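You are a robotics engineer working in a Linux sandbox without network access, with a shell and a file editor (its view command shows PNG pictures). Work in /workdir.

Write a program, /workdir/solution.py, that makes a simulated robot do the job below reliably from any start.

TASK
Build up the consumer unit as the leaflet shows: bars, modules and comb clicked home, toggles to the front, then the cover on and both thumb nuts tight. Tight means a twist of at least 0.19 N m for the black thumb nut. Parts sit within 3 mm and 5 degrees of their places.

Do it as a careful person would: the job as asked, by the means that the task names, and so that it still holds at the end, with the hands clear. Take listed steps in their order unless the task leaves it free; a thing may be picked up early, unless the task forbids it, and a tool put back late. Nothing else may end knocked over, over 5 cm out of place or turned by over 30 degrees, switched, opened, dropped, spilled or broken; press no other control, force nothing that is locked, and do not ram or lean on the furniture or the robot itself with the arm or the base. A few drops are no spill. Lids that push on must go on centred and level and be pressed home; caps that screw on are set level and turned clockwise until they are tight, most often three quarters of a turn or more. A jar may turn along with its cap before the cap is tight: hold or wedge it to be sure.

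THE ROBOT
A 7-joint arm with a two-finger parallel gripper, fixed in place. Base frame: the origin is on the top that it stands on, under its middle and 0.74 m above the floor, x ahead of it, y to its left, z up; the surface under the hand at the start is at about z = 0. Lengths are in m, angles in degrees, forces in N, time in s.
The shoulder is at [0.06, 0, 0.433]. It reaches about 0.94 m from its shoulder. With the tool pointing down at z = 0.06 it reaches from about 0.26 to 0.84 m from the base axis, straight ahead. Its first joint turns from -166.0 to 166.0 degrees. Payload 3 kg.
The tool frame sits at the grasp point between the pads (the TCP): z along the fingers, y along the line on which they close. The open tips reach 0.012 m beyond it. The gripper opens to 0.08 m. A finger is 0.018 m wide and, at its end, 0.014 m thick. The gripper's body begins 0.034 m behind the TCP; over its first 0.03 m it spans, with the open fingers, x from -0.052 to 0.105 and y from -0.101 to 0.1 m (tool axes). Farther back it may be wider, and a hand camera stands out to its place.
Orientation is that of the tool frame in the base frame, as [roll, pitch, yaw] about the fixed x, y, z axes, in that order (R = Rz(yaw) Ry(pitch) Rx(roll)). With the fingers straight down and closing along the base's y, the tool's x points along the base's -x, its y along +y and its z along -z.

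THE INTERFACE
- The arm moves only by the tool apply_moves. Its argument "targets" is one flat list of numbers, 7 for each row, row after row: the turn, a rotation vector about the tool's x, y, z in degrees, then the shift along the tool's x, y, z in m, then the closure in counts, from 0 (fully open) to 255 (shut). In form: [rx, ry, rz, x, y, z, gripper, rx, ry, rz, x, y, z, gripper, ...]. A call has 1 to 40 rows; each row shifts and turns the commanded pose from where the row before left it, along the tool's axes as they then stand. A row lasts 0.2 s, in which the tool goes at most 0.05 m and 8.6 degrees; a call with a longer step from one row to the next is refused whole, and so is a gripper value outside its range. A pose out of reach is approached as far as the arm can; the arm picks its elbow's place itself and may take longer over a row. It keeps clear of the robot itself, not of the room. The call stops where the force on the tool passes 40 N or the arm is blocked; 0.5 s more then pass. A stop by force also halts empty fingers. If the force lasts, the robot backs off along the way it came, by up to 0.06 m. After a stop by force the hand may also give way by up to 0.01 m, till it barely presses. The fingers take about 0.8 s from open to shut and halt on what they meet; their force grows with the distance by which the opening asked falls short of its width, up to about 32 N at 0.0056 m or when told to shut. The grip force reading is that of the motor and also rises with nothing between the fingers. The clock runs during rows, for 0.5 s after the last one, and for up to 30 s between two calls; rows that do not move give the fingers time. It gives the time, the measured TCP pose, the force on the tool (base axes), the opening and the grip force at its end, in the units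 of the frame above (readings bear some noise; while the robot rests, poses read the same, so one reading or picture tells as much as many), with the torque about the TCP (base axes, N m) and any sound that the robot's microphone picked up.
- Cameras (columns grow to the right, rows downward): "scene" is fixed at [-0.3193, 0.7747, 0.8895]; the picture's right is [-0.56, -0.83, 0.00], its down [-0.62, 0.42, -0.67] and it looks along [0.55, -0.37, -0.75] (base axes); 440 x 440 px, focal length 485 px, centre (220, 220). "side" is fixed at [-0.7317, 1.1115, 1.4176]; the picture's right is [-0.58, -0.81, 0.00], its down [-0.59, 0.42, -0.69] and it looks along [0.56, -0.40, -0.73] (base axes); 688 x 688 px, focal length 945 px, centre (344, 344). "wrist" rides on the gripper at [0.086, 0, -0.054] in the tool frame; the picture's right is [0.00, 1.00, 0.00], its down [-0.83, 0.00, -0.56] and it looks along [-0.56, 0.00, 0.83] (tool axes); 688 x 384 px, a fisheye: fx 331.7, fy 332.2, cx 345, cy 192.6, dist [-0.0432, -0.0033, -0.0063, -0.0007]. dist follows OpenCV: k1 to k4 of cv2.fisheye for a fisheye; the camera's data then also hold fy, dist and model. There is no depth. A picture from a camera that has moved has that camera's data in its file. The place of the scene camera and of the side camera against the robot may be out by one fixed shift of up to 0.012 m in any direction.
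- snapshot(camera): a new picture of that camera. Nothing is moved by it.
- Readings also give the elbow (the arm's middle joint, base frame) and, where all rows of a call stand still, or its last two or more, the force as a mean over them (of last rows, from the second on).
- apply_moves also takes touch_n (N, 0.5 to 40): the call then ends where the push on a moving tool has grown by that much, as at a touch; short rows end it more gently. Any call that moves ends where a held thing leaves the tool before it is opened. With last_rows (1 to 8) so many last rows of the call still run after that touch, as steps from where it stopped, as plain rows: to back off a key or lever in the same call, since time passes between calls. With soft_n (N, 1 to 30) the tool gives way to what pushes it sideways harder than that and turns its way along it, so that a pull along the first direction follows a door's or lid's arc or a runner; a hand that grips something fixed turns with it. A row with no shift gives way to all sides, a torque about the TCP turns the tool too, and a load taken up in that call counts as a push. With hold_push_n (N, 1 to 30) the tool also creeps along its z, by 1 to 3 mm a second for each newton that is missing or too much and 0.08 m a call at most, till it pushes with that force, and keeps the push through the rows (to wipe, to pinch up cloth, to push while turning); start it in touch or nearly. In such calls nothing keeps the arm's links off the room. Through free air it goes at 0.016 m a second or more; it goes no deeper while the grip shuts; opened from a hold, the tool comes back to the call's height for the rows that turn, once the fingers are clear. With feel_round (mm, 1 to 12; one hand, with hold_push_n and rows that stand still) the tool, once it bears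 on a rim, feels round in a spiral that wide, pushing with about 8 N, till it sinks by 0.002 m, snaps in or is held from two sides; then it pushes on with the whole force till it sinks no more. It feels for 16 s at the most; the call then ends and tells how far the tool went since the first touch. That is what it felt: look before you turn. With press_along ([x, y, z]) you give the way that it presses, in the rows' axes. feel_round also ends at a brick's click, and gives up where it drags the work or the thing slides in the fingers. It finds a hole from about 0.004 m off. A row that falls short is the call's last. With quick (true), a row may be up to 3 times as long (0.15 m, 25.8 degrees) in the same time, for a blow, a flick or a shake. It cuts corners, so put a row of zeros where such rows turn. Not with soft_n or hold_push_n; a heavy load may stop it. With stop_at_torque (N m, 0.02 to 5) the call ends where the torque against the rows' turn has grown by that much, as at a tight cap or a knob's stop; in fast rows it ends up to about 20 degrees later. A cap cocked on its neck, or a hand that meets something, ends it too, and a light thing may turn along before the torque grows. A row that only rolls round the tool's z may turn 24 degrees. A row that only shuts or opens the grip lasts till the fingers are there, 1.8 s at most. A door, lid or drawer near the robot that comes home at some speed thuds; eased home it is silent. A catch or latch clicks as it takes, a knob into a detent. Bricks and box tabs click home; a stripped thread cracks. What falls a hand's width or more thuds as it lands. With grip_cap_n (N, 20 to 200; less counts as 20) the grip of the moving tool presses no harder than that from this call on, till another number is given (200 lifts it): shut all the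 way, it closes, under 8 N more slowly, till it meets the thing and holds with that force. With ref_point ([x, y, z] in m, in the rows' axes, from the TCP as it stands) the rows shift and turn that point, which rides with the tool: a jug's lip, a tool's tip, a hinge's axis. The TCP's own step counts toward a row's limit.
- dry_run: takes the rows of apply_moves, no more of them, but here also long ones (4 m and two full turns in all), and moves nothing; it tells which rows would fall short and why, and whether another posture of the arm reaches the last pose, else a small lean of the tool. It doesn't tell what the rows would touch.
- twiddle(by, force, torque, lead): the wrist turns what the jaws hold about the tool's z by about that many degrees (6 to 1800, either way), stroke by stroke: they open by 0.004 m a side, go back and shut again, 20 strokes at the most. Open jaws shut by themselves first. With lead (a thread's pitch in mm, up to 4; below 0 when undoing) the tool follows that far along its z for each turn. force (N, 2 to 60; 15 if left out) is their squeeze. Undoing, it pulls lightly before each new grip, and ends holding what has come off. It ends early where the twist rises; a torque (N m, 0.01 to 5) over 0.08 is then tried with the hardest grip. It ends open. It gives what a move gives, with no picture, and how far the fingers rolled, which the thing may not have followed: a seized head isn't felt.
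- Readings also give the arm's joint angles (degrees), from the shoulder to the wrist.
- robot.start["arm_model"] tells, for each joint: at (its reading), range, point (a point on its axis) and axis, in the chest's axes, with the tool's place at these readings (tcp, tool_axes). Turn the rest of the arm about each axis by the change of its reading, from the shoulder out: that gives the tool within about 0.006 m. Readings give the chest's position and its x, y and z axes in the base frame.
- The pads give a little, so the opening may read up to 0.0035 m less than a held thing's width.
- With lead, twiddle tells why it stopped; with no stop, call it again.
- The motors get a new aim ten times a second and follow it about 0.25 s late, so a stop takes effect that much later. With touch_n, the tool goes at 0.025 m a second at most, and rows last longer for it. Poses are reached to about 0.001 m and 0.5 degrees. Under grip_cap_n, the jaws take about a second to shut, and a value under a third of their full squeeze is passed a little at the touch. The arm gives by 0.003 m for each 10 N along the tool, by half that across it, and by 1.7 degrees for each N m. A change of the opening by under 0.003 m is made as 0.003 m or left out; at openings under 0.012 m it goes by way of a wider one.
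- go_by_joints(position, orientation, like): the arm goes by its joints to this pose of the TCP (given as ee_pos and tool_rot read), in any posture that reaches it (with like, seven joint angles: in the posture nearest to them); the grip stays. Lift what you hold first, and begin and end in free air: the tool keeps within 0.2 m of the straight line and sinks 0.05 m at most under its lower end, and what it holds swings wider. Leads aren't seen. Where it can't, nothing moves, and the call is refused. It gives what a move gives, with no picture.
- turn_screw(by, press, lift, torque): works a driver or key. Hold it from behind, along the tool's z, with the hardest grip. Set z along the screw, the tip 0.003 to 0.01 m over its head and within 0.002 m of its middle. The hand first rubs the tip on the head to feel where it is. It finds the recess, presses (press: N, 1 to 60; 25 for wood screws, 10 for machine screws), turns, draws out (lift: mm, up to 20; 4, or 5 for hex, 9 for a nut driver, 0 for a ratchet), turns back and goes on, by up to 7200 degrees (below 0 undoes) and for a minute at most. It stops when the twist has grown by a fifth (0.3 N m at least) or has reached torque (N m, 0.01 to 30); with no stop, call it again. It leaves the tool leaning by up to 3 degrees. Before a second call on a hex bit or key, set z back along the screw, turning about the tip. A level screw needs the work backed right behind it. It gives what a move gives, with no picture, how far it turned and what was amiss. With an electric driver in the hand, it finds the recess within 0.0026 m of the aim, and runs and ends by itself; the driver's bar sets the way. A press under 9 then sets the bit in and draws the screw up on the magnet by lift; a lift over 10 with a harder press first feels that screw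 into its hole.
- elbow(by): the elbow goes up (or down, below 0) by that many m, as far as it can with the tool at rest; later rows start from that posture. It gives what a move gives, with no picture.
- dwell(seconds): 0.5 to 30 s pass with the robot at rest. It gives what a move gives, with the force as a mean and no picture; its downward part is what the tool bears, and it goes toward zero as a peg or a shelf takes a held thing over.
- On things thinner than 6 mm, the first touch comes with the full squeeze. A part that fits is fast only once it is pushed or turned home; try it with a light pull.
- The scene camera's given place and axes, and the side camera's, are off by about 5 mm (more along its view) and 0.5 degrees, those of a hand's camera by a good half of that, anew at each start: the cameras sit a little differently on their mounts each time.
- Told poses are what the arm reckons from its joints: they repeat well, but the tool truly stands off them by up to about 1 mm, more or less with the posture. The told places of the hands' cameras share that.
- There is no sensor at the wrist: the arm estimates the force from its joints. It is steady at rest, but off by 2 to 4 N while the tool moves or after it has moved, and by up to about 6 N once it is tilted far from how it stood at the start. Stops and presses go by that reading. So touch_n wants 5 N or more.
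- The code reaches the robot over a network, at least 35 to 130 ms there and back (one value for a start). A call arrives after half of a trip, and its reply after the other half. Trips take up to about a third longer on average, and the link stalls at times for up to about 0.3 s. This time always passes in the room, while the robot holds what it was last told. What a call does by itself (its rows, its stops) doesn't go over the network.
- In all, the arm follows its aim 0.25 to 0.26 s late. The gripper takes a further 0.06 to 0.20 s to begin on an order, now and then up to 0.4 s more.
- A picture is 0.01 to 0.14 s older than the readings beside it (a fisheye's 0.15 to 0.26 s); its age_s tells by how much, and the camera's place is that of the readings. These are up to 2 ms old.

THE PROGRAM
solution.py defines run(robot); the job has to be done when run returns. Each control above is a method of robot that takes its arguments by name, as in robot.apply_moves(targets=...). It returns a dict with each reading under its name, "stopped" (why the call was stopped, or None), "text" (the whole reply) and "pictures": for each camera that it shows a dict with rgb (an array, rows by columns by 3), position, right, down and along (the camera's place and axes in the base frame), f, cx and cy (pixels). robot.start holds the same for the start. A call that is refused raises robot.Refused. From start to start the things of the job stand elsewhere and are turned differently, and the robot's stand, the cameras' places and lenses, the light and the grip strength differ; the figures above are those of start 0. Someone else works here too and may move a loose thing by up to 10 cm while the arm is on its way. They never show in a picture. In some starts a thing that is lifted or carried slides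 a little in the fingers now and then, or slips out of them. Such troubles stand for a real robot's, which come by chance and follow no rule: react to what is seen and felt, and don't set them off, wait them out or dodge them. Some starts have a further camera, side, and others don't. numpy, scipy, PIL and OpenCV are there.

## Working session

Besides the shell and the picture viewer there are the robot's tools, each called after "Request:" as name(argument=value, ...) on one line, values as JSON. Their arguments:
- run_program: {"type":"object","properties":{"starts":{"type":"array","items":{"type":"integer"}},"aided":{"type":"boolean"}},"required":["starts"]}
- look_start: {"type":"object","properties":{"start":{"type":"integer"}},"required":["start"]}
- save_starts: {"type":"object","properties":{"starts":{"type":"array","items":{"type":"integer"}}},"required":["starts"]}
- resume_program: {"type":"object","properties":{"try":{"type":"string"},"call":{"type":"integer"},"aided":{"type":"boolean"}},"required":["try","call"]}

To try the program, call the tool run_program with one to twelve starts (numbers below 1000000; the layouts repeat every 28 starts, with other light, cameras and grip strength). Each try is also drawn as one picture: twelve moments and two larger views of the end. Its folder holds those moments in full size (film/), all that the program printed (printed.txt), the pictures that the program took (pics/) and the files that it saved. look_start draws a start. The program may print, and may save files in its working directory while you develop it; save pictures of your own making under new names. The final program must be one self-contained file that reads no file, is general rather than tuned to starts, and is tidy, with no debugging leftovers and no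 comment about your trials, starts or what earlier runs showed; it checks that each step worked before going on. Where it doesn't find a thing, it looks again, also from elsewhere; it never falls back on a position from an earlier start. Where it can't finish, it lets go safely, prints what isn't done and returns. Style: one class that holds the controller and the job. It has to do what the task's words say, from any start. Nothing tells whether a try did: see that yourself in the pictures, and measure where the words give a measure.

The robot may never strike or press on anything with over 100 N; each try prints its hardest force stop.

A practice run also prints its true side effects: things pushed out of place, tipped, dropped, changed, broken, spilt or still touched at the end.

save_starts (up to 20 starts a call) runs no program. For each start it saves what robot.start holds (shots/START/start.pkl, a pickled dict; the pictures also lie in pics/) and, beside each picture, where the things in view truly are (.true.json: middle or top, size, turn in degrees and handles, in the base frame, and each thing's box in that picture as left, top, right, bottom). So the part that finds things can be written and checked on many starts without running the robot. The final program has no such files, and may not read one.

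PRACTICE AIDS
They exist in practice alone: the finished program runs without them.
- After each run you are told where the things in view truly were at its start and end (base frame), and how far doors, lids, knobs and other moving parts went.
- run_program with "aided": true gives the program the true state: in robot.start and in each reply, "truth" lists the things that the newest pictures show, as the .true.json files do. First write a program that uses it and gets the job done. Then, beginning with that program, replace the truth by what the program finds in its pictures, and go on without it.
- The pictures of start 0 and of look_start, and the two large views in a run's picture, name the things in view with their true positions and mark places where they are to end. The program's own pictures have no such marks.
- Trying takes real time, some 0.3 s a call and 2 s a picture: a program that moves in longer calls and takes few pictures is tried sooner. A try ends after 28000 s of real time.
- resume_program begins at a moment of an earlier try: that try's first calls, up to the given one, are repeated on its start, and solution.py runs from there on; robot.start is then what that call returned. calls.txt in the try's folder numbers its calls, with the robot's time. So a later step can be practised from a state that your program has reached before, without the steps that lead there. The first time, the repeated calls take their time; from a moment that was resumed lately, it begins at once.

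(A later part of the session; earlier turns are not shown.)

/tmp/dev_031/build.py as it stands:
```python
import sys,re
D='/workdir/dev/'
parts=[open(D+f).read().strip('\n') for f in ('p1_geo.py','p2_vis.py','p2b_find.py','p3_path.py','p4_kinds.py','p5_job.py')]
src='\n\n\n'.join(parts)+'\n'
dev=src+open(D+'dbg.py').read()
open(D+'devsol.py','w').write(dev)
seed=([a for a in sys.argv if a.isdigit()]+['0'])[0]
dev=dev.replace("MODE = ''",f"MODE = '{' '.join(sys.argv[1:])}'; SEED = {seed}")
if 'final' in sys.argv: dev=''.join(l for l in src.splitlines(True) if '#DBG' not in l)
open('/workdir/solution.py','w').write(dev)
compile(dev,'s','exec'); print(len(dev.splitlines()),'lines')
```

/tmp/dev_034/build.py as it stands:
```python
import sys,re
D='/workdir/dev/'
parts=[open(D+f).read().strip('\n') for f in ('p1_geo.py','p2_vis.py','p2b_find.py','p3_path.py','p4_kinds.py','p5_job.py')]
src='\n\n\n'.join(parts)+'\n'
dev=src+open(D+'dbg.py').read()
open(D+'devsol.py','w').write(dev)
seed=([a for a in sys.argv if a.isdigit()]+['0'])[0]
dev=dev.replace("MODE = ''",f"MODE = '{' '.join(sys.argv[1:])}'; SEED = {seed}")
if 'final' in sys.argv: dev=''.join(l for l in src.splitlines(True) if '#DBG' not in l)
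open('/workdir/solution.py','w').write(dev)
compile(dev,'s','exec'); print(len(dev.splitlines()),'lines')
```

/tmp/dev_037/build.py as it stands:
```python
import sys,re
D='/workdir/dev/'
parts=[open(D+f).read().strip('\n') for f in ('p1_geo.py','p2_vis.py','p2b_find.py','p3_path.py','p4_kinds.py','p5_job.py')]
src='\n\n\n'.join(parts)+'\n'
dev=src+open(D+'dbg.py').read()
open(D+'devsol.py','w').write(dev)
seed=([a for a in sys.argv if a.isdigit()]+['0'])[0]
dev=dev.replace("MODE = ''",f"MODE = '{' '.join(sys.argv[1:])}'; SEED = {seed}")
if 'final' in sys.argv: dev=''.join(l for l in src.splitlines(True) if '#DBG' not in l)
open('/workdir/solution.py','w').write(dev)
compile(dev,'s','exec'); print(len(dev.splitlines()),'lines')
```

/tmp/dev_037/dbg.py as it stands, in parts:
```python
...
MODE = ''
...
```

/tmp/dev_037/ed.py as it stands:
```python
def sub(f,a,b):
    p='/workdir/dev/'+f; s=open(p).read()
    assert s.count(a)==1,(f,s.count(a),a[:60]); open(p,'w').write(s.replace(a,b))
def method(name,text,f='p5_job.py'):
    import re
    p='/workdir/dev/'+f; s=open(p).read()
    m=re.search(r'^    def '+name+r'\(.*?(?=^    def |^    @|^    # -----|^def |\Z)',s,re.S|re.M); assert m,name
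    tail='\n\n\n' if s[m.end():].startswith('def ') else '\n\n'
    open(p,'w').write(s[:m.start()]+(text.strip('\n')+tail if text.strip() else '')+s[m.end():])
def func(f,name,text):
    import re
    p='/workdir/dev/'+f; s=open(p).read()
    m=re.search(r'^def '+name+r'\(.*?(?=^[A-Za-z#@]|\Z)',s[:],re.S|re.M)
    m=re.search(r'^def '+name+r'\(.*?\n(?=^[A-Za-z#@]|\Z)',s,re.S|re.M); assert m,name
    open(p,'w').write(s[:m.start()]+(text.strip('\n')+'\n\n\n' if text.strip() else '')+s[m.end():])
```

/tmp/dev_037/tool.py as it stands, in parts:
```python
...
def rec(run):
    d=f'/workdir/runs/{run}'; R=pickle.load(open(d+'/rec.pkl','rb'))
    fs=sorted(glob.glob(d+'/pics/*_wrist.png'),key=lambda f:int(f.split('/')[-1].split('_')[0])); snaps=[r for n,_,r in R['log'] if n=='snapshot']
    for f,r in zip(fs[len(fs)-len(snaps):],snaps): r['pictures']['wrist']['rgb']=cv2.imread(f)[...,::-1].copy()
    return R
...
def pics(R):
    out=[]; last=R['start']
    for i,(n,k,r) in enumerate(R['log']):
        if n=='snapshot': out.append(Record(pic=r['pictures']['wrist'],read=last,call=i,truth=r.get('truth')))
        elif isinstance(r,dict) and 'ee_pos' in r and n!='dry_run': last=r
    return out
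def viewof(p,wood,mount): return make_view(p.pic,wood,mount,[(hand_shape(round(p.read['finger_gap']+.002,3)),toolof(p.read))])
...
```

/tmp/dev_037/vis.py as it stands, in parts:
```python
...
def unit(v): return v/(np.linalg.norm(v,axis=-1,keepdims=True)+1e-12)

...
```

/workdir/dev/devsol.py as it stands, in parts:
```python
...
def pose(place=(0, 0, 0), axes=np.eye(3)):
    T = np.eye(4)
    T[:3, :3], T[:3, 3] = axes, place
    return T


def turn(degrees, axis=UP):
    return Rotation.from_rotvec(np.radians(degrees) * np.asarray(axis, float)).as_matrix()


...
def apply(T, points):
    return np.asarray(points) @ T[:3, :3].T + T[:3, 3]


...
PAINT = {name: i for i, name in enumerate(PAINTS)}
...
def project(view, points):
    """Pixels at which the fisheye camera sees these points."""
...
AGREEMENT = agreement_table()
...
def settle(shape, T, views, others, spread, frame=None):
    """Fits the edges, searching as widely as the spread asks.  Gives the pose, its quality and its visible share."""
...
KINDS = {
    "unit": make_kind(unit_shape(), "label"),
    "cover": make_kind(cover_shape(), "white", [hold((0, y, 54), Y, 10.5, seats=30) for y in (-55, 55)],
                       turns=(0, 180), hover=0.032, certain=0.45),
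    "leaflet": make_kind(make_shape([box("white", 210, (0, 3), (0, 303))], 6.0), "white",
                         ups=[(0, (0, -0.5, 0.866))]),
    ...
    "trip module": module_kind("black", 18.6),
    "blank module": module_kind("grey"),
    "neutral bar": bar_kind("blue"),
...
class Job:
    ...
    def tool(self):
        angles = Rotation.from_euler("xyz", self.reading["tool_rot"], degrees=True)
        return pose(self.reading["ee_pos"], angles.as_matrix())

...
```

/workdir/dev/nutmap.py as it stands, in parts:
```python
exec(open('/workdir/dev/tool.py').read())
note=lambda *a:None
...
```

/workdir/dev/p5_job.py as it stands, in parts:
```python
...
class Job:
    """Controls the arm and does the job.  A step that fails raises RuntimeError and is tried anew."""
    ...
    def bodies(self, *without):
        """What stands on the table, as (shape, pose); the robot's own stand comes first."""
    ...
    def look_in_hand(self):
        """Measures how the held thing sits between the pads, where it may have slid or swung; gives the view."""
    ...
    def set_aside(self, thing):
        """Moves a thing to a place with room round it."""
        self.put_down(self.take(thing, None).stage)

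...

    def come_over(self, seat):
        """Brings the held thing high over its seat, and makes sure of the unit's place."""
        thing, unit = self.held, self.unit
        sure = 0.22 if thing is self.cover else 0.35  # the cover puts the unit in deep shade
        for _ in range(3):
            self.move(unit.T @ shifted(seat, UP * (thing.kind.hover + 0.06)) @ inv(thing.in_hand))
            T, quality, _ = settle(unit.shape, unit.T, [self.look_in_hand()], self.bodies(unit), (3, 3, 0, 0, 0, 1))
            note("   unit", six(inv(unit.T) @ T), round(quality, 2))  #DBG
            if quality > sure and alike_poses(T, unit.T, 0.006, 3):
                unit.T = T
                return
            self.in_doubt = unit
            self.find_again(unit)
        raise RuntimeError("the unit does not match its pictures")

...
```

View /workdir/v/m.png

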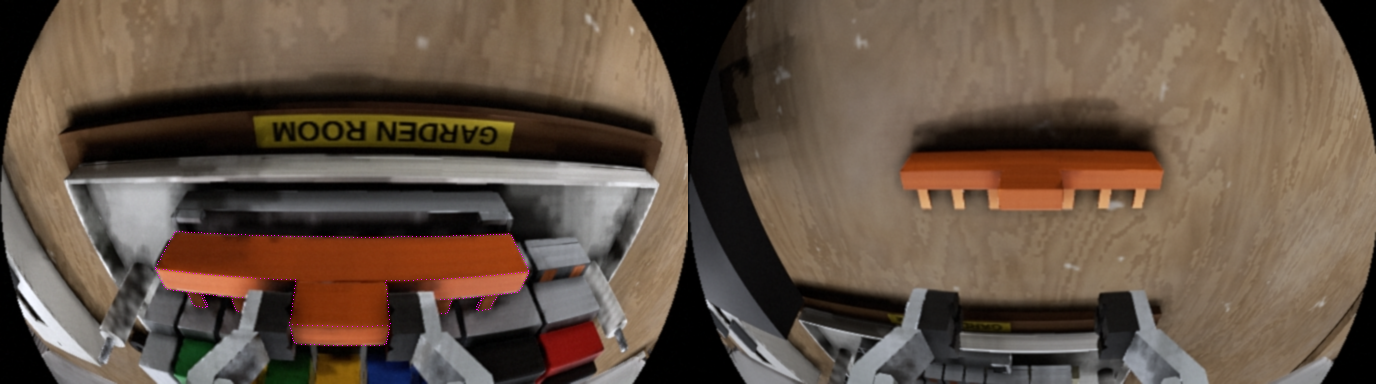

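```bash
cd /workdir && cat > /tmp/c.py <<'EOF'
exec(open('dev/tool.py').read())
import sys,re,ast
note=lambda *a:None
out=[]
for f in sorted(glob.glob('runs/03[014578]*/notes.txt')):
    run=f.split('/')[1]; L=open(f).read().splitlines(); R=None
    for i,l in enumerate(L):
        for kind in ('comb','blank module'):
            if 'search '+kind in l and '[pic' in L[i-1] and 'plan' in L[i-2]:
                a=ast.literal_eval(l[l.index('['):].strip())
                if not a or a[0][3]!=0 or a[0][0]<.35: continue
                if R is None: R=rec(run); P=pics(R)
                p=P[int(L[i-1].split()[1])]; k=max(j for j,s in enumerate(R['states']) if s['call']<p.call); st=R['states'][k]
                x,y,z,h=a[0][1]
                out.append(dict(run=run,kind=kind,p=p,wood=st['wood'],mount=st['mount'],T=pose([x/1e3,y/1e3,0],turn(h)),others=[(n,T) for (n,T,_),kn in zip(st['things'],st.get('known',[1]*20)) if kn and T is not None and n!=kind]))
pickle.dump(out,open('/tmp/facing.pkl','wb')); print(len(out))
C=[]
for o in out:
    if o['kind']!='comb': continue
    v=viewof(o['p'],o['wood'],o['mount']); sh=KINDS['comb'].shape
    T=settle(sh,o['T'],[v],[],(1,1,0,0,0,1))[0]
    pts=apply(T,np.array([[x,16,18] for x in(-60,-40,40,60)]+[[x,0,22] for x in (-50,50)])/1e3); px=(project(v,pts)+.5).astype(int)
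    try: c=v.image[px[:,1],px[:,0]]; cc=v.colours[px[:,1],px[:,0]]
    except: continue
    C.append(np.r_[np.median(c[:4],0),np.median(c[4:],0),100*np.median(AGREEMENT[PAINT['orange'],cc[:4]]),100*np.median(AGREEMENT[PAINT['wood'],cc[:4]])])
print(np.array(C).round().astype(int)[::2])
EOF
python3 /tmp/c.py
```

```text
124
[[ 96  48  24 176  78  27  81   0]
 [ 29  23  20  36  35  35   9   1]
 [ 98  48  23 163  69  24  84   0]
 [ 70  26   8 137  71  38  63   0]
 [ 90  43  20 172  84  37  81   0]
 [ 31  30  25 141  68  33   0  10]
 [109  57  35 168  89  38  78   0]
 [ 34  24  19 171  79  32  19   1]
 [ 89  40  17 177  77  25  81   0]
 [ 42  28  27 173  80  31  33   0]
 [ 65  25   7 172  73  19  58   0]
 [ 53  35  31 171  75  23  36   0]
 [118  61  33 178  94  35  79   0]
 [143  78  47 172  84  35  76   0]
 [104  52  29 179  87  33  80   0]
 [ 63  38  28 183  84  31  42   1]
 [ 32  32  34 183  84  33   0   0]
 [ 91  58  41 180  85  34  41  32]
 [ 86  38  15 168  69  18  81   0]
 [ 74  46  34 196  91  38  34   0]
 [112  54  28 190  86  30  84   0]
 [107  52  27 179  79  26  84   0]
 [112  56  29 188  92  33  83   0]
 [101  48  23 179  79  26  83   0]
 [ 26  28  21 185  82  33   0   1]
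 [158 107  70 185  93  46  40  40]
 [200 157 113 176 107  65   0  93]
 [218 168 121 185 106  63   0  90]
 [250 180 121 206 108  62   5  40]
 [ 65  27   8 186  79  25  64   0]
 [119  60  32 186  84  31  84   0]
 [112  55  30 163  82  30  82   0]
 [ 66  24   7 158  87  36  59   0]
 [ 69  44  36 177  86  35  38   0]]
```

```bash
cd /workdir && cp -r dev /tmp/dev_038 && cat > /tmp/e.py <<'EOF'
exec(open('dev/ed.py').read())
sub('p5_job.py','''    def come_over(self, seat):
''','''    def check_facing(self, view):
        """Makes sure that the held thing is not back to front."""
        thing, reverse = self.held, self.held.T @ pose(axes=turn(180))
        view = Record(**dict(vars(view), hand=view.hand[:-1]))
        right, wrong = (settle(thing.shape, T, [view], self.bodies(), [2] * 6)[1] for T in (thing.T, reverse))
        note("   facing", thing.name, round(right, 2), round(wrong, 2))  #DBG
        if wrong > 1.03 * right:
            thing.in_hand = inv(self.tool) @ reverse
            raise RuntimeError(f"the {thing.name} is back to front in the hand")

    def come_over(self, seat):
''')
sub('p5_job.py','''            T, quality, _ = settle(unit.shape, unit.T, [self.look_in_hand()], self.bodies(unit), (3, 3, 0, 0, 0, 1))
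''','''            view = self.look_in_hand()
            if len(thing.kind.turns) == 1:
                self.check_facing(view)
            T, quality, _ = settle(unit.shape, unit.T, [view], self.bodies(unit), (3, 3, 0, 0, 0, 1))
''')
open('dev/dbg.py','a').write('''
if 'flip' in MODE:
    _review, _fetch = Job.review, Job.fetch
    def _f_fetch(self, thing, goal):
        if thing.name in ('comb', 'blank module', 'trip module', 'blue breaker') and not hasattr(thing, 'flip'):
            plan = self.plan(thing, goal)
            if plan and plan.seat is None: self.set_aside(thing)
            thing.flip = thing.T = thing.T @ pose(axes=turn(180)); note('FLIP', thing.name)
        try: return _fetch(self, thing, goal)
        finally: thing.flip = None
    def _f_review(self, thing):
        r = _review(self, thing)
        if getattr(thing, 'flip', None) is not None and thing.T[:3, 0] @ thing.flip[:3, 0] < 0: thing.T = thing.T @ pose(axes=turn(180))
        return r
    Job.fetch, Job.review = _f_fetch, _f_review
    _fit1 = Job.fit
    def _f_fit(self, step):
        if step[0] == 'cover': raise RuntimeError('flip test over')
        _fit1(self, step)
    Job.fit = _f_fit
''')
EOF
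python3 /tmp/e.py && python3 dev/build.py flip
```

```text
1925 lines
```

Request:
run_program(starts=[70,72])

```text
start 70: the program ran to its end; ended at 1051 s after 513 calls; force stops 0; side effects: none; picture: runs/039_start70/film.png
truly, at the start (base frame, m): consumer unit middle [0.453, -0.041, 0.045], turned -135.0 degrees; white front cover middle [0.258, -0.364, 0.031], turned -39.0 degrees; main isolator middle [0.667, 0.1, 0.037], turned -127.0 degrees; trip module middle [0.68, 0.179, 0.037], turned -131.0 degrees; blue breaker middle [0.569, 0.161, 0.037], turned -139.0 degrees; blue breaker middle [0.531, 0.343, 0.037], turned -122.0 degrees; yellow breaker middle [0.488, 0.261, 0.037], turned -121.0 degrees; green breaker middle [0.629, 0.298, 0.037], turned -157.0 degrees; yellow breaker middle [0.676, 0.349, 0.037], turned -149.0 degrees; green breaker middle [0.757, 0.207, 0.037], turned -137.0 degrees; blank module middle [0.751, 0.282, 0.033], turned -129.0 degrees; blue neutral bar middle [0.375, 0.209, 0.013], turned -126.0 degrees; green earth bar middle [0.437, 0.169, 0.013], turned -154.0 degrees; orange busbar comb middle [0.249, -0.008, 0.02], turned -148.0 degrees; black thumb nut middle [0.232, -0.129, 0.008], turned -132.0 degrees; black thumb nut middle [0.337, -0.25, 0.008], turned -99.0 degrees
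truly, at the end (base frame, m): consumer unit middle [0.453, -0.041, 0.045], turned -135.0 degrees; white front cover middle [0.258, -0.364, 0.031], turned -39.0 degrees; main isolator middle [0.517, 0.023, 0.062], turned -135.0 degrees; trip module middle [0.489, -0.006, 0.062], turned -135.0 degrees; blue breaker middle [0.467, -0.027, 0.062], turned -135.0 degrees; blue breaker middle [0.453, -0.042, 0.062], turned -135.0 degrees; yellow breaker middle [0.439, -0.056, 0.062], turned -135.0 degrees; green breaker middle [0.425, -0.07, 0.062], turned -135.0 degrees; yellow breaker middle [0.411, -0.084, 0.062], turned -135.0 degrees; green breaker middle [0.397, -0.098, 0.062], turned -135.0 degrees; blank module middle [0.382, -0.112, 0.058], turned -135.0 degrees; blue neutral bar middle [0.538, -0.041, 0.043], turned -135.0 degrees; green earth bar middle [0.453, -0.126, 0.043], turned -135.0 degrees; orange busbar comb middle [0.406, -0.022, 0.05], turned -135.0 degrees; black thumb nut middle [0.232, -0.129, 0.008], turned -132.0 degrees; black thumb nut middle [0.337, -0.25, 0.008], turned -99.0 degrees
Setback: the blue breaker is back to front in the hand.
Setback: the blue breaker is back to front in the hand.
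Setback: the comb is back to front in the hand.
Stopped: flip test over. Not fitted: cover, thumb nut, thumb nut.
time 1051.2 calls 513 cpu 237 MB 383

start 72: the program ran to its end; ended at 1711 s after 765 calls; force stops 0; side effects: none; picture: runs/039_start72/film.png
truly, at the start (base frame, m): consumer unit middle [0.339, 0.29, 0.045], turned -85.0 degrees; white front cover middle [0.342, -0.059, 0.031], turned 4.0 degrees; main isolator middle [0.413, 0.539, 0.037], turned -74.0 degrees; trip module middle [0.39, 0.617, 0.037], turned -92.0 degrees; blue breaker middle [0.291, 0.529, 0.037], turned -101.0 degrees; blue breaker middle [0.118, 0.603, 0.037], turned -107.0 degrees; yellow breaker middle [0.272, 0.578, 0.037], turned -99.0 degrees; green breaker middle [0.229, 0.666, 0.037], turned -83.0 degrees; yellow breaker middle [0.174, 0.727, 0.037], turned -84.0 degrees; green breaker middle [0.372, 0.667, 0.037], turned -98.0 degrees; blank module middle [0.389, 0.751, 0.033], turned -112.0 degrees; blue neutral bar middle [0.15, 0.34, 0.013], turned -87.0 degrees; green earth bar middle [0.184, 0.325, 0.013], turned -92.0 degrees; orange busbar comb middle [0.178, 0.184, 0.02], turned -97.0 degrees; black thumb nut middle [0.254, 0.067, 0.008], turned -103.0 degrees; black thumb nut middle [0.384, 0.065, 0.008], turned -86.0 degrees
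truly, at the end (base frame, m): consumer unit middle [0.339, 0.29, 0.045], turned -85.0 degrees; white front cover middle [0.342, -0.059, 0.031], turned 4.0 degrees; main isolator middle [0.331, 0.381, 0.062], turned -85.0 degrees; trip module middle [0.335, 0.341, 0.062], turned -85.0 degrees; blue breaker middle [0.338, 0.31, 0.062], turned -85.0 degrees; blue breaker middle [0.34, 0.29, 0.062], turned -85.0 degrees; yellow breaker middle [0.341, 0.271, 0.062], turned -85.0 degrees; green breaker middle [0.343, 0.251, 0.062], turned -85.0 degrees; yellow breaker middle [0.345, 0.231, 0.062], turned -85.0 degrees; green breaker middle [0.346, 0.211, 0.062], turned -85.0 degrees; blank module middle [0.348, 0.191, 0.058], turned -85.0 degrees; blue neutral bar middle [0.394, 0.355, 0.043], turned 95.0 degrees; green earth bar middle [0.404, 0.236, 0.043], turned -85.0 degrees; orange busbar comb middle [0.294, 0.267, 0.05], turned -85.0 degrees; black thumb nut middle [0.254, 0.067, 0.008], turned -103.0 degrees; black thumb nut middle [0.384, 0.065, 0.008], turned -86.0 degrees
Setback: the blue breaker is back to front in the hand.
Setback: the blue breaker is no longer in the hand.
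Setback: the blank module is no longer in the hand.
Setback: the blank module does not stay in sight.
Setback: the comb is back to front in the hand.
Setback: the comb is no longer in the hand.
Stopped: flip test over. Not fitted: cover, thumb nut, thumb nut.
time 1710.5 calls 765 cpu 497 MB 560
```

```bash
cd /workdir && for r in 70 72; do grep -E "FLIP|facing|SETBACK" runs/039_start$r/notes.txt | cut -c1-60 | tr '\n' ';' | sed 's/  */ /g'; echo; done; awk '/FLIP blank/{f=1} /== \(.comb/{f=0} f' runs/039_start70/notes.txt | grep -v "\[pic" | cut -c1-150 | head -14
```

```text
 facing main isolator 0.72 0.51;FLIP trip module; facing trip module 0.81 0.61;FLIP blue breaker; facing blue breaker 0.52 0.75;SETBACK the blue breaker is back to front in the hand; facing blue breaker 0.73 0.5;FLIP blue breaker; facing blue breaker 0.53 0.75;SETBACK the blue breaker is back to front in the hand; facing blue breaker 0.74 0.53; facing yellow breaker 0.76 0.52; facing green breaker 0.78 0.56; facing yellow breaker 0.75 0.51; facing green breaker 0.75 0.54;FLIP blank module; facing blank module 0.86 0.76;FLIP comb; facing comb 0.56 0.63;SETBACK the comb is back to front in the hand; facing comb 0.65 0.57;
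 facing main isolator 0.74 0.51;FLIP trip module; facing trip module 0.8 0.64;FLIP blue breaker; facing blue breaker 0.56 0.75;SETBACK the blue breaker is back to front in the hand; facing blue breaker 0.7 0.47;FLIP blue breaker;SETBACK the blue breaker is no longer in the hand; facing blue breaker 0.74 0.5; facing yellow breaker 0.73 0.5; facing green breaker 0.75 0.51; facing yellow breaker 0.74 0.5; facing green breaker 0.77 0.54;SETBACK the blank module is no longer in the hand;FLIP blank module;SETBACK the blank module does not stay in sight; facing blank module 0.82 0.71;FLIP comb; facing comb 0.54 0.57;SETBACK the comb is back to front in the hand;SETBACK the comb is no longer in the hand; facing comb 0.64 0.55;
FLIP blank module
  plan blank module 4.68 [ 0.74 22.18  0.06 28.4   0.   -0.  ] 0.06 (530, 280, 0, 180) [ 0.  0. 20.] [ 0.  0. 20.]
  search blank module [(0.76, (750, 282, 0, -129), 0, 0), (0.62, (750, 282, 0, 51), 0, 0), (0.62, (750, 282, 0, 51), 0, 0)]
  plan blank module 3.68 [ 0.75 22.24  0.06 28.33  0.   -0.  ] 0.06 (530, 280, 0, 180) [ 0.  0. 20.] [ 0.  0. 20.]
   in hand [ 0.15 -0.36 -0.1  -0.11  0.27  0.14] 0.7 
  plan blank module -0.17 [  0.55  30.78   0.06 -31.01   0.    -0.  ] 0.06 seat [ 0.  0. 20.] [ 0.  0. 20.]
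  search blank module [(0.7, (531, 280, 0, 0), 0, 0), (0.6, (531, 280, 0, 180), 0, 0), (0.6, (531, 280, 0, 180), 0, 0)]
  plan blank module -0.1 [  0.55  30.76   0.06 148.86  -0.    -0.  ] 0.06 seat [ 0.  0. 20.] [ 0.  0. 20.]
  search blank module [(0.7, (531, 280, 0, 0), 0, 0), (0.58, (531, 280, 0, 180), 0, 0), (0.57, (531, 280, 0, 180), 0, 0)]
  plan blank module -1.1 [  0.55  30.73   0.06 148.96   0.     0.  ] 0.06 seat [ 0.  0. 20.] [ 0.  0. 20.]
   in hand [ 0.29 -0.02 -0.09 -0.05  0.36  0.2 ] 0.91 
   facing blank module 0.86 0.76
   unit [ 0.14 -0.08 -0.   -0.    0.    0.02] 0.7
   in hand [-0.37 -0.36  0.03 -0.01  0.16 -0.11] 0.94 
```

```bash
cd /workdir && awk '/== \(.blank/{f=1} /== \(.comb/{f=0} f' runs/039_start72/notes.txt | grep -v "\[pic" | cut -c1-135 | head -44
```

```text
== ('blank module', (100, 0, 25)) 0 1030.4 [43.5, 14.3, -3.7, 161.5, 14.5, 4.1, -69.4]
   call 472 cpu 308
  plan blank module 5.61 [  0.82  66.29   0.06   1.61   0.56 -19.99] 0.06 (90, 520, 0, -85) [ 0.  0. 20.] [ 0.  0. 20.]
  plan blank module 5.61 [  0.82  66.29   0.06   1.61   0.56 -19.99] 0.06 (90, 520, 0, -85) [ 0.  0. 20.] [ 0.  0. 20.]
  search blank module [(0.59, (389, 750, 0, -113), 0, 0), (0.59, (389, 750, 0, -113), 0, 0), (0.5, (389, 750, 0, 67), 0, 0)]
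  plan blank module 4.58 [  0.82  66.33   0.06   0.89   0.31 -20.  ] 0.06 (90, 520, 0, -85) [ 0.  0. 20.] [ 0.  0. 20.]
   heard thud
SETBACK the blank module is no longer in the hand
== ('blank module', (100, 0, 25)) 1 1051.8 [81.5, 24.7, 8.2, 138.8, 21.2, -3.5, -27.7]
   call 484 cpu 310
  search blank module [(0.77, (105, 535, 9, -85), 90, 1), (0.65, (105, 535, 9, 107), 90, 1), (0.61, (105, 535, 7, -84), 89, 3)]
  plan blank module 8.04 [ 0.48 83.83  0.01 12.65 -0.    0.  ] 0.06 (57, 517, 9, 142) [ 0.  0. 20.] [ 0.  0. 20.]
  plan blank module 8.04 [ 0.48 83.83  0.01 12.65 -0.    0.  ] 0.06 (57, 517, 9, 142) [ 0.  0. 20.] [ 0.  0. 20.]
  search blank module [(0.76, (105, 535, 9, -86), 90, 1), (0.68, (105, 535, 8, -89), 89, 3), (0.68, (105, 535, 8, -88), 89, 3)]
  plan blank module 7.04 [ 0.48 83.82  0.01 12.69 -0.    0.  ] 0.06 (57, 517, 9, 142) [ 0.  0. 20.] [ 0.  0. 20.]
   in hand [ 0.42 -0.02  0.43 -0.39  1.01 -0.07] 0.91 0.87
FLIP blank module
  plan blank module 5.92 [  0.53  83.63   0.02 101.21  24.52   4.86] 0.06 (90, 520, 0, 50) [ 0.  0. 20.] [ 0.  0. 20.]
  search blank module [(0.78, (58, 518, 9, 17), 90, 1), (0.66, (58, 518, 9, -53), 90, 1), (0.37, (127, 536, 9, -61), 90, 1)]
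  plan blank module 4.92 [  0.53  83.56   0.02 101.62  24.49   5.03] 0.06 (90, 520, 0, 50) [ 0.  0. 20.] [ 0.  0. 20.]
   in hand [ 0.7  -0.27 -0.09  0.05 -0.69  0.03] 0.75 
  plan blank module -0.11 [  0.52  86.7    0.06 143.14   0.    -0.  ] 0.06 seat [ 0.  0. 20.] [ 0.  0. 20.]
  search blank module [(0.75, (91, 521, 0, -130), 0, 0), (0.7, (91, 521, 0, -130), 0, 0), (0.63, (91, 521, 0, 50), 0, 0)]
  plan blank module -0.16 [  0.52  86.58   0.06 -36.46   0.     0.  ] 0.06 seat [ 0.  0. 20.] [ 0.  0. 20.]
  search blank module [(0.72, (91, 521, 0, -130), 0, 0), (0.6, (91, 521, 0, 50), 0, 0), (0.47, (98, 515, 0, 49), 0, 0)]
  plan blank module -0.12 [  0.52  86.6    0.06 142.94  -0.    -0.  ] 0.06 seat [ 0.  0. 20.] [ 0.  0. 20.]
  search blank module [(0.74, (91, 521, 0, -130), 0, 0), (0.63, (91, 521, 0, 50), 0, 0), (0.63, (91, 521, 0, 50), 0, 0)]
  plan blank module -0.16 [  0.52  86.57   0.06 -36.89   0.     0.  ] 0.06 seat [ 0.  0. 20.] [ 0.  0. 20.]
  search blank module [(0.72, (91, 521, 0, -130), 0, 0), (0.6, (91, 521, 0, 50), 0, 0), (0.59, (91, 521, 0, 50), 0, 0)]
  plan blank module -0.11 [  0.52  86.57   0.06 143.18  -0.     0.  ] 0.06 seat [ 0.  0. 20.] [ 0.  0. 20.]
  search blank module [(0.77, (91, 521, 0, -130), 0, 0), (0.76, (91, 521, 0, -130), 0, 0), (0.65, (91, 521, 0, 50), 0, 0)]
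  plan blank module -0.16 [  0.52  86.57   0.06 -36.71   0.     0.  ] 0.06 seat [ 0.  0. 20.] [ 0.  0. 20.]
  search blank module [(0.72, (91, 521, 0, -130), 0, 0), (0.61, (91, 521, 0, 50), 0, 0), (0.6, (91, 521, 0, 50), 0, 0)]
  plan blank module -0.11 [  0.52  86.59   0.06 143.04  -0.    -0.  ] 0.06 seat [ 0.  0. 20.] [ 0.  0. 20.]
  search blank module [(0.72, (91, 521, 0, -130), 0, 0), (0.71, (91, 521, 0, -130), 0, 0), (0.59, (91, 521, 0, 50), 0, 0)]
SETBACK the blank module does not stay in sight
== ('blank module', (100, 0, 25)) 2 1255.5 [71.6, 31.4, 12.4, 130.2, -19.1, 19.8, -129.6]
   call 578 cpu 360
  search blank module [(0.71, (91, 521, 0, -130), 0, 0), (0.63, (91, 521, 0, 50), 0, 0), (0.51, (91, 521, -2, -130), 0, 3)]
  plan blank module 2.84 [  0.52  86.59   0.06 -36.55  -0.    -0.  ] 0.06 seat [ 0.  0. 20.] [ 0.  0. 20.]
  search blank module [(0.72, (91, 521, 0, -130), 0, 0), (0.63, (91, 521, 0, 50), 0, 0), (0.61, (92, 521, -1, -130), 0, 3)]
  plan blank module 1.84 [  0.52  86.58   0.06 -36.77  -0.    -0.  ] 0.06 seat [ 0.  0. 20.] [ 0.  0. 20.]
   in hand [-0.37  0.49 -0.57 -0.27  0.8  -0.03] 0.87 
   facing blank module 0.82 0.71
```

```bash
cd /workdir && sed -i 's/if wrong > 1.03 \* right/if wrong > 1.02 * right/' dev/p5_job.py && python3 dev/build.py final && awk 'length>120{print FILENAME": "FNR}' solution.py; grep -cE "note\(|checkpoint|#DBG" solution.py; cp solution.py /tmp/final_040.py; cp -r dev /tmp/dev_040
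```

```text
1788 lines
0
```

Request:
run_program(starts=[1001,2005,3007,4012,5035])

```text
start 1001: the program ran to its end; ended at 1581 s after 573 calls; force stops 1, the hardest at 40 N; side effects: none; picture: runs/040_start1001/film.png
truly, at the start (base frame, m): consumer unit middle [0.472, -0.042, 0.045], turned -137.0 degrees; white front cover middle [0.195, -0.283, 0.031], turned -44.0 degrees; main isolator middle [0.652, 0.098, 0.037], turned -140.0 degrees; trip module middle [0.679, 0.189, 0.037], turned -122.0 degrees; blue breaker middle [0.552, 0.19, 0.037], turned -135.0 degrees; blue breaker middle [0.667, 0.298, 0.037], turned -129.0 degrees; yellow breaker middle [0.576, 0.239, 0.037], turned -133.0 degrees; green breaker middle [0.575, 0.311, 0.037], turned -121.0 degrees; yellow breaker middle [0.791, 0.304, 0.037], turned -117.0 degrees; green breaker middle [0.793, 0.148, 0.037], turned -122.0 degrees; blank module middle [0.768, 0.246, 0.033], turned -147.0 degrees; blue neutral bar middle [0.326, 0.184, 0.013], turned -128.0 degrees; green earth bar middle [0.416, 0.146, 0.013], turned -141.0 degrees; orange busbar comb middle [0.209, 0.015, 0.02], turned -111.0 degrees; black thumb nut middle [0.182, -0.103, 0.008], turned -115.0 degrees; black thumb nut middle [0.31, -0.207, 0.008], turned -104.0 degrees
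truly, at the end (base frame, m): consumer unit middle [0.471, -0.042, 0.045], turned -137.0 degrees; white front cover middle [0.471, -0.042, 0.062], turned 43.0 degrees; main isolator middle [0.537, 0.02, 0.062], turned -137.0 degrees; trip module middle [0.508, -0.007, 0.062], turned -137.0 degrees; blue breaker middle [0.486, -0.029, 0.062], turned -137.0 degrees; blue breaker middle [0.472, -0.042, 0.062], turned -137.0 degrees; yellow breaker middle [0.457, -0.056, 0.062], turned -137.0 degrees; green breaker middle [0.442, -0.069, 0.062], turned -137.0 degrees; yellow breaker middle [0.428, -0.083, 0.062], turned -137.0 degrees; green breaker middle [0.413, -0.097, 0.062], turned -137.0 degrees; blank module middle [0.398, -0.11, 0.058], turned -137.0 degrees; blue neutral bar middle [0.556, -0.045, 0.043], turned -137.0 degrees; green earth bar middle [0.468, -0.126, 0.043], turned -137.0 degrees; orange busbar comb middle [0.425, -0.021, 0.05], turned -137.0 degrees; black thumb nut middle [0.581, 0.06, 0.083], turned 163.0 degrees; black thumb nut middle [0.361, -0.144, 0.083], turned -114.0 degrees
The consumer unit is built up.

start 2005: the program ran to its end; ended at 1308 s after 555 calls; force stops 0; side effects: none; picture: runs/040_start2005/film.png
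truly, at the start (base frame, m): consumer unit middle [0.294, -0.378, 0.045], turned 176.0 degrees; white front cover middle [-0.103, -0.316, 0.031], turned -89.0 degrees; main isolator middle [0.542, -0.35, 0.037], turned -179.0 degrees; trip module middle [0.607, -0.401, 0.037], turned -179.0 degrees; blue breaker middle [0.525, -0.222, 0.037], turned 165.0 degrees; blue breaker middle [0.575, -0.125, 0.037], turned 145.0 degrees; yellow breaker middle [0.58, -0.226, 0.037], turned -173.0 degrees; green breaker middle [0.647, -0.223, 0.037], turned -164.0 degrees; yellow breaker middle [0.729, -0.152, 0.037], turned 171.0 degrees; green breaker middle [0.66, -0.36, 0.037], turned -168.0 degrees; blank module middle [0.767, -0.363, 0.033], turned -176.0 degrees; blue neutral bar middle [0.349, -0.118, 0.013], turned -166.0 degrees; green earth bar middle [0.278, -0.231, 0.013], turned -171.0 degrees; orange busbar comb middle [0.207, -0.182, 0.02], turned -177.0 degrees; black thumb nut middle [0.021, -0.291, 0.008], turned -155.0 degrees; black thumb nut middle [0.038, -0.238, 0.008], turned -170.0 degrees
truly, at the end (base frame, m): consumer unit middle [0.294, -0.378, 0.045], turned 177.0 degrees; white front cover middle [0.293, -0.379, 0.062], turned -3.0 degrees; main isolator middle [0.384, -0.383, 0.062], turned 177.0 degrees; trip module middle [0.344, -0.381, 0.062], turned 177.0 degrees; blue breaker middle [0.294, -0.378, 0.062], turned 177.0 degrees; blue breaker middle [0.314, -0.38, 0.062], turned 177.0 degrees; yellow breaker middle [0.274, -0.377, 0.062], turned 177.0 degrees; green breaker middle [0.254, -0.376, 0.062], turned 177.0 degrees; yellow breaker middle [0.234, -0.375, 0.062], turned 177.0 degrees; green breaker middle [0.214, -0.374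, 0.062], turned 177.0 degrees; blank module middle [0.194, -0.372, 0.058], turned 177.0 degrees; blue neutral bar middle [0.35, -0.441, 0.043], turned 177.0 degrees; green earth bar middle [0.23, -0.434, 0.043], turned 177.0 degrees; orange busbar comb middle [0.276, -0.33, 0.05], turned 176.0 degrees; black thumb nut middle [0.144, -0.369, 0.083], turned -121.0 degrees; black thumb nut middle [0.443, -0.387, 0.083], turned 143.0 degrees
Setback: the thumb nut is no longer in the hand.
The consumer unit is built up.

start 3007: the program ran to its end; ended at 1179 s after 482 calls; force stops 0; side effects: none; picture: runs/040_start3007/film.png
truly, at the start (base frame, m): consumer unit middle [0.466, -0.056, 0.045], turned -135.0 degrees; white front cover middle [0.221, -0.34, 0.031], turned -57.0 degrees; main isolator middle [0.709, 0.047, 0.037], turned -174.0 degrees; trip module middle [0.65, 0.155, 0.037], turned -105.0 degrees; blue breaker middle [0.584, 0.129, 0.037], turned -135.0 degrees; blue breaker middle [0.59, 0.361, 0.037], turned -119.0 degrees; yellow breaker middle [0.562, 0.228, 0.037], turned -131.0 degrees; green breaker middle [0.592, 0.274, 0.037], turned -144.0 degrees; yellow breaker middle [0.675, 0.361, 0.037], turned -138.0 degrees; green breaker middle [0.779, 0.095, 0.037], turned -109.0 degrees; blank module middle [0.782, 0.239, 0.033], turned -157.0 degrees; blue neutral bar middle [0.332, 0.118, 0.013], turned -138.0 degrees; green earth bar middle [0.406, 0.107, 0.013], turned -108.0 degrees; orange busbar comb middle [0.21, -0.001, 0.02], turned -108.0 degrees; black thumb nut middle [0.298, -0.028, 0.008], turned -134.0 degrees; black thumb nut middle [0.23, -0.13, 0.008], turned -152.0 degrees
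truly, at the end (base frame, m): consumer unit middle [0.466, -0.057, 0.045], turned -135.0 degrees; white front cover middle [0.466, -0.057, 0.062], turned 45.0 degrees; main isolator middle [0.53, 0.007, 0.062], turned -135.0 degrees; trip module middle [0.501, -0.022, 0.062], turned -135.0 degrees; blue breaker middle [0.48, -0.043, 0.062], turned -135.0 degrees; blue breaker middle [0.466, -0.057, 0.062], turned -135.0 degrees; yellow breaker middle [0.452, -0.072, 0.062], turned -135.0 degrees; green breaker middle [0.437, -0.086, 0.062], turned -135.0 degrees; yellow breaker middle [0.423, -0.1, 0.062], turned -135.0 degrees; green breaker middle [0.409, -0.114, 0.062], turned -135.0 degrees; blank module middle [0.395, -0.128, 0.058], turned -135.0 degrees; blue neutral bar middle [0.55, -0.057, 0.043], turned -135.0 degrees; green earth bar middle [0.465, -0.142, 0.043], turned -135.0 degrees; orange busbar comb middle [0.419, -0.038, 0.05], turned -135.0 degrees; black thumb nut middle [0.359, -0.163, 0.083], turned -63.0 degrees; black thumb nut middle [0.572, 0.049, 0.083], turned -143.0 degrees
Setback: the fingers closed to 0 mm on the thumb nut.
The consumer unit is built up.

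start 4012: the program ran to its end; ended at 1182 s after 490 calls; force stops 2, the hardest at 54 N; side effects: none; picture: runs/040_start4012/film.png
truly, at the start (base frame, m): consumer unit middle [0.472, -0.038, 0.045], turned -133.0 degrees; white front cover middle [0.182, -0.304, 0.031], turned -50.0 degrees; main isolator middle [0.657, 0.106, 0.037], turned -127.0 degrees; trip module middle [0.746, 0.103, 0.037], turned -132.0 degrees; blue breaker middle [0.494, 0.246, 0.037], turned -155.0 degrees; blue breaker middle [0.512, 0.311, 0.037], turned -140.0 degrees; yellow breaker middle [0.589, 0.238, 0.037], turned -136.0 degrees; green breaker middle [0.628, 0.298, 0.037], turned -113.0 degrees; yellow breaker middle [0.684, 0.183, 0.037], turned -139.0 degrees; green breaker middle [0.752, 0.194, 0.037], turned -146.0 degrees; blank module middle [0.727, 0.333, 0.033], turned -115.0 degrees; blue neutral bar middle [0.387, 0.222, 0.013], turned -157.0 degrees; green earth bar middle [0.372, 0.131, 0.013], turned -140.0 degrees; orange busbar comb middle [0.274, 0.029, 0.02], turned -114.0 degrees; black thumb nut middle [0.267, -0.178, 0.008], turned -172.0 degrees; black thumb nut middle [0.343, -0.221, 0.008], turned -121.0 degrees
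truly, at the end (base frame, m): consumer unit middle [0.472, -0.038, 0.045], turned -133.0 degrees; white front cover middle [0.473, -0.039, 0.062], turned 48.0 degrees; main isolator middle [0.533, 0.028, 0.062], turned -132.0 degrees; trip module middle [0.506, -0.001, 0.062], turned -133.0 degrees; blue breaker middle [0.473, -0.039, 0.062], turned -133.0 degrees; blue breaker middle [0.486, -0.024, 0.062], turned -133.0 degrees; yellow breaker middle [0.459, -0.053, 0.062], turned -133.0 degrees; green breaker middle [0.445, -0.068, 0.062], turned -133.0 degrees; yellow breaker middle [0.432, -0.083, 0.062], turned -133.0 degrees; green breaker middle [0.418, -0.098, 0.062], turned -133.0 degrees; blank module middle [0.405, -0.112, 0.058], turned -133.0 degrees; blue neutral bar middle [0.557, -0.035, 0.043], turned -133.0 degrees; green earth bar middle [0.476, -0.123, 0.043], turned -132.0 degrees; orange busbar comb middle [0.424, -0.022, 0.05], turned -132.0 degrees; black thumb nut middle [0.371, -0.149, 0.083], turned -158.0 degrees; black thumb nut middle [0.573, 0.072, 0.083], turned -109.0 degrees
Setback: the fingers closed to 0 mm on the earth bar.
The consumer unit is built up.

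start 5035: the program ran to its end; ended at 1356 s after 538 calls; force stops 0; side effects: none; picture: runs/040_start5035/film.png
truly, at the start (base frame, m): consumer unit middle [0.452, -0.036, 0.045], turned -133.0 degrees; white front cover middle [0.247, -0.366, 0.031], turned -57.0 degrees; main isolator middle [0.653, 0.096, 0.037], turned -130.0 degrees; trip module middle [0.742, 0.135, 0.037], turned -131.0 degrees; blue breaker middle [0.519, 0.209, 0.037], turned -128.0 degrees; blue breaker middle [0.649, 0.32, 0.037], turned -136.0 degrees; yellow breaker middle [0.568, 0.227, 0.037], turned -135.0 degrees; green breaker middle [0.503, 0.303, 0.037], turned -114.0 degrees; yellow breaker middle [0.674, 0.362, 0.037], turned -129.0 degrees; green breaker middle [0.826, 0.149, 0.037], turned -147.0 degrees; blank module middle [0.763, 0.306, 0.033], turned -136.0 degrees; blue neutral bar middle [0.294, 0.136, 0.013], turned -170.0 degrees; green earth bar middle [0.357, 0.063, 0.013], turned -148.0 degrees; orange busbar comb middle [0.224, -0.049, 0.02], turned -143.0 degrees; black thumb nut middle [0.267, -0.163, 0.008], turned -148.0 degrees; black thumb nut middle [0.352, -0.267, 0.008], turned -128.0 degrees
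truly, at the end (base frame, m): consumer unit middle [0.449, -0.038, 0.045], turned -133.0 degrees; white front cover middle [0.45, -0.039, 0.062], turned 47.0 degrees; main isolator middle [0.511, 0.028, 0.062], turned -133.0 degrees; trip module middle [0.484, -0.001, 0.062], turned -133.0 degrees; blue breaker middle [0.463, -0.024, 0.062], turned -133.0 degrees; blue breaker middle [0.449, -0.038, 0.062], turned -133.0 degrees; yellow breaker middle [0.436, -0.053, 0.062], turned -133.0 degrees; green breaker middle [0.422, -0.068, 0.062], turned -133.0 degrees; yellow breaker middle [0.409, -0.083, 0.062], turned -133.0 degrees; green breaker middle [0.395, -0.097, 0.062], turned -133.0 degrees; blank module middle [0.382, -0.112, 0.058], turned -133.0 degrees; blue neutral bar middle [0.534, -0.035, 0.043], turned -133.0 degrees; green earth bar middle [0.452, -0.123, 0.043], turned -133.0 degrees; orange busbar comb middle [0.402, -0.021, 0.05], turned -133.0 degrees; black thumb nut middle [0.552, 0.071, 0.083], turned 157.0 degrees; black thumb nut middle [0.347, -0.148, 0.083], turned -133.0 degrees
The consumer unit is built up.
```

```bash
cd /workdir && head -3 runs/040_start4012/calls.txt | cut -c1-200; grep -n -B3 -A2 -iE "limit" runs/040_start4012/calls.txt runs/040_start1001/calls.txt | cut -c1-230; grep -c twiddle runs/040*/calls.txt
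```

```text
1 3.8 s apply_moves
2 7.0 s apply_moves
3 7.8 s elbow
runs/040_start1001/calls.txt:8
runs/040_start2005/calls.txt:8
runs/040_start3007/calls.txt:8
runs/040_start4012/calls.txt:8
runs/040_start5035/calls.txt:8
```

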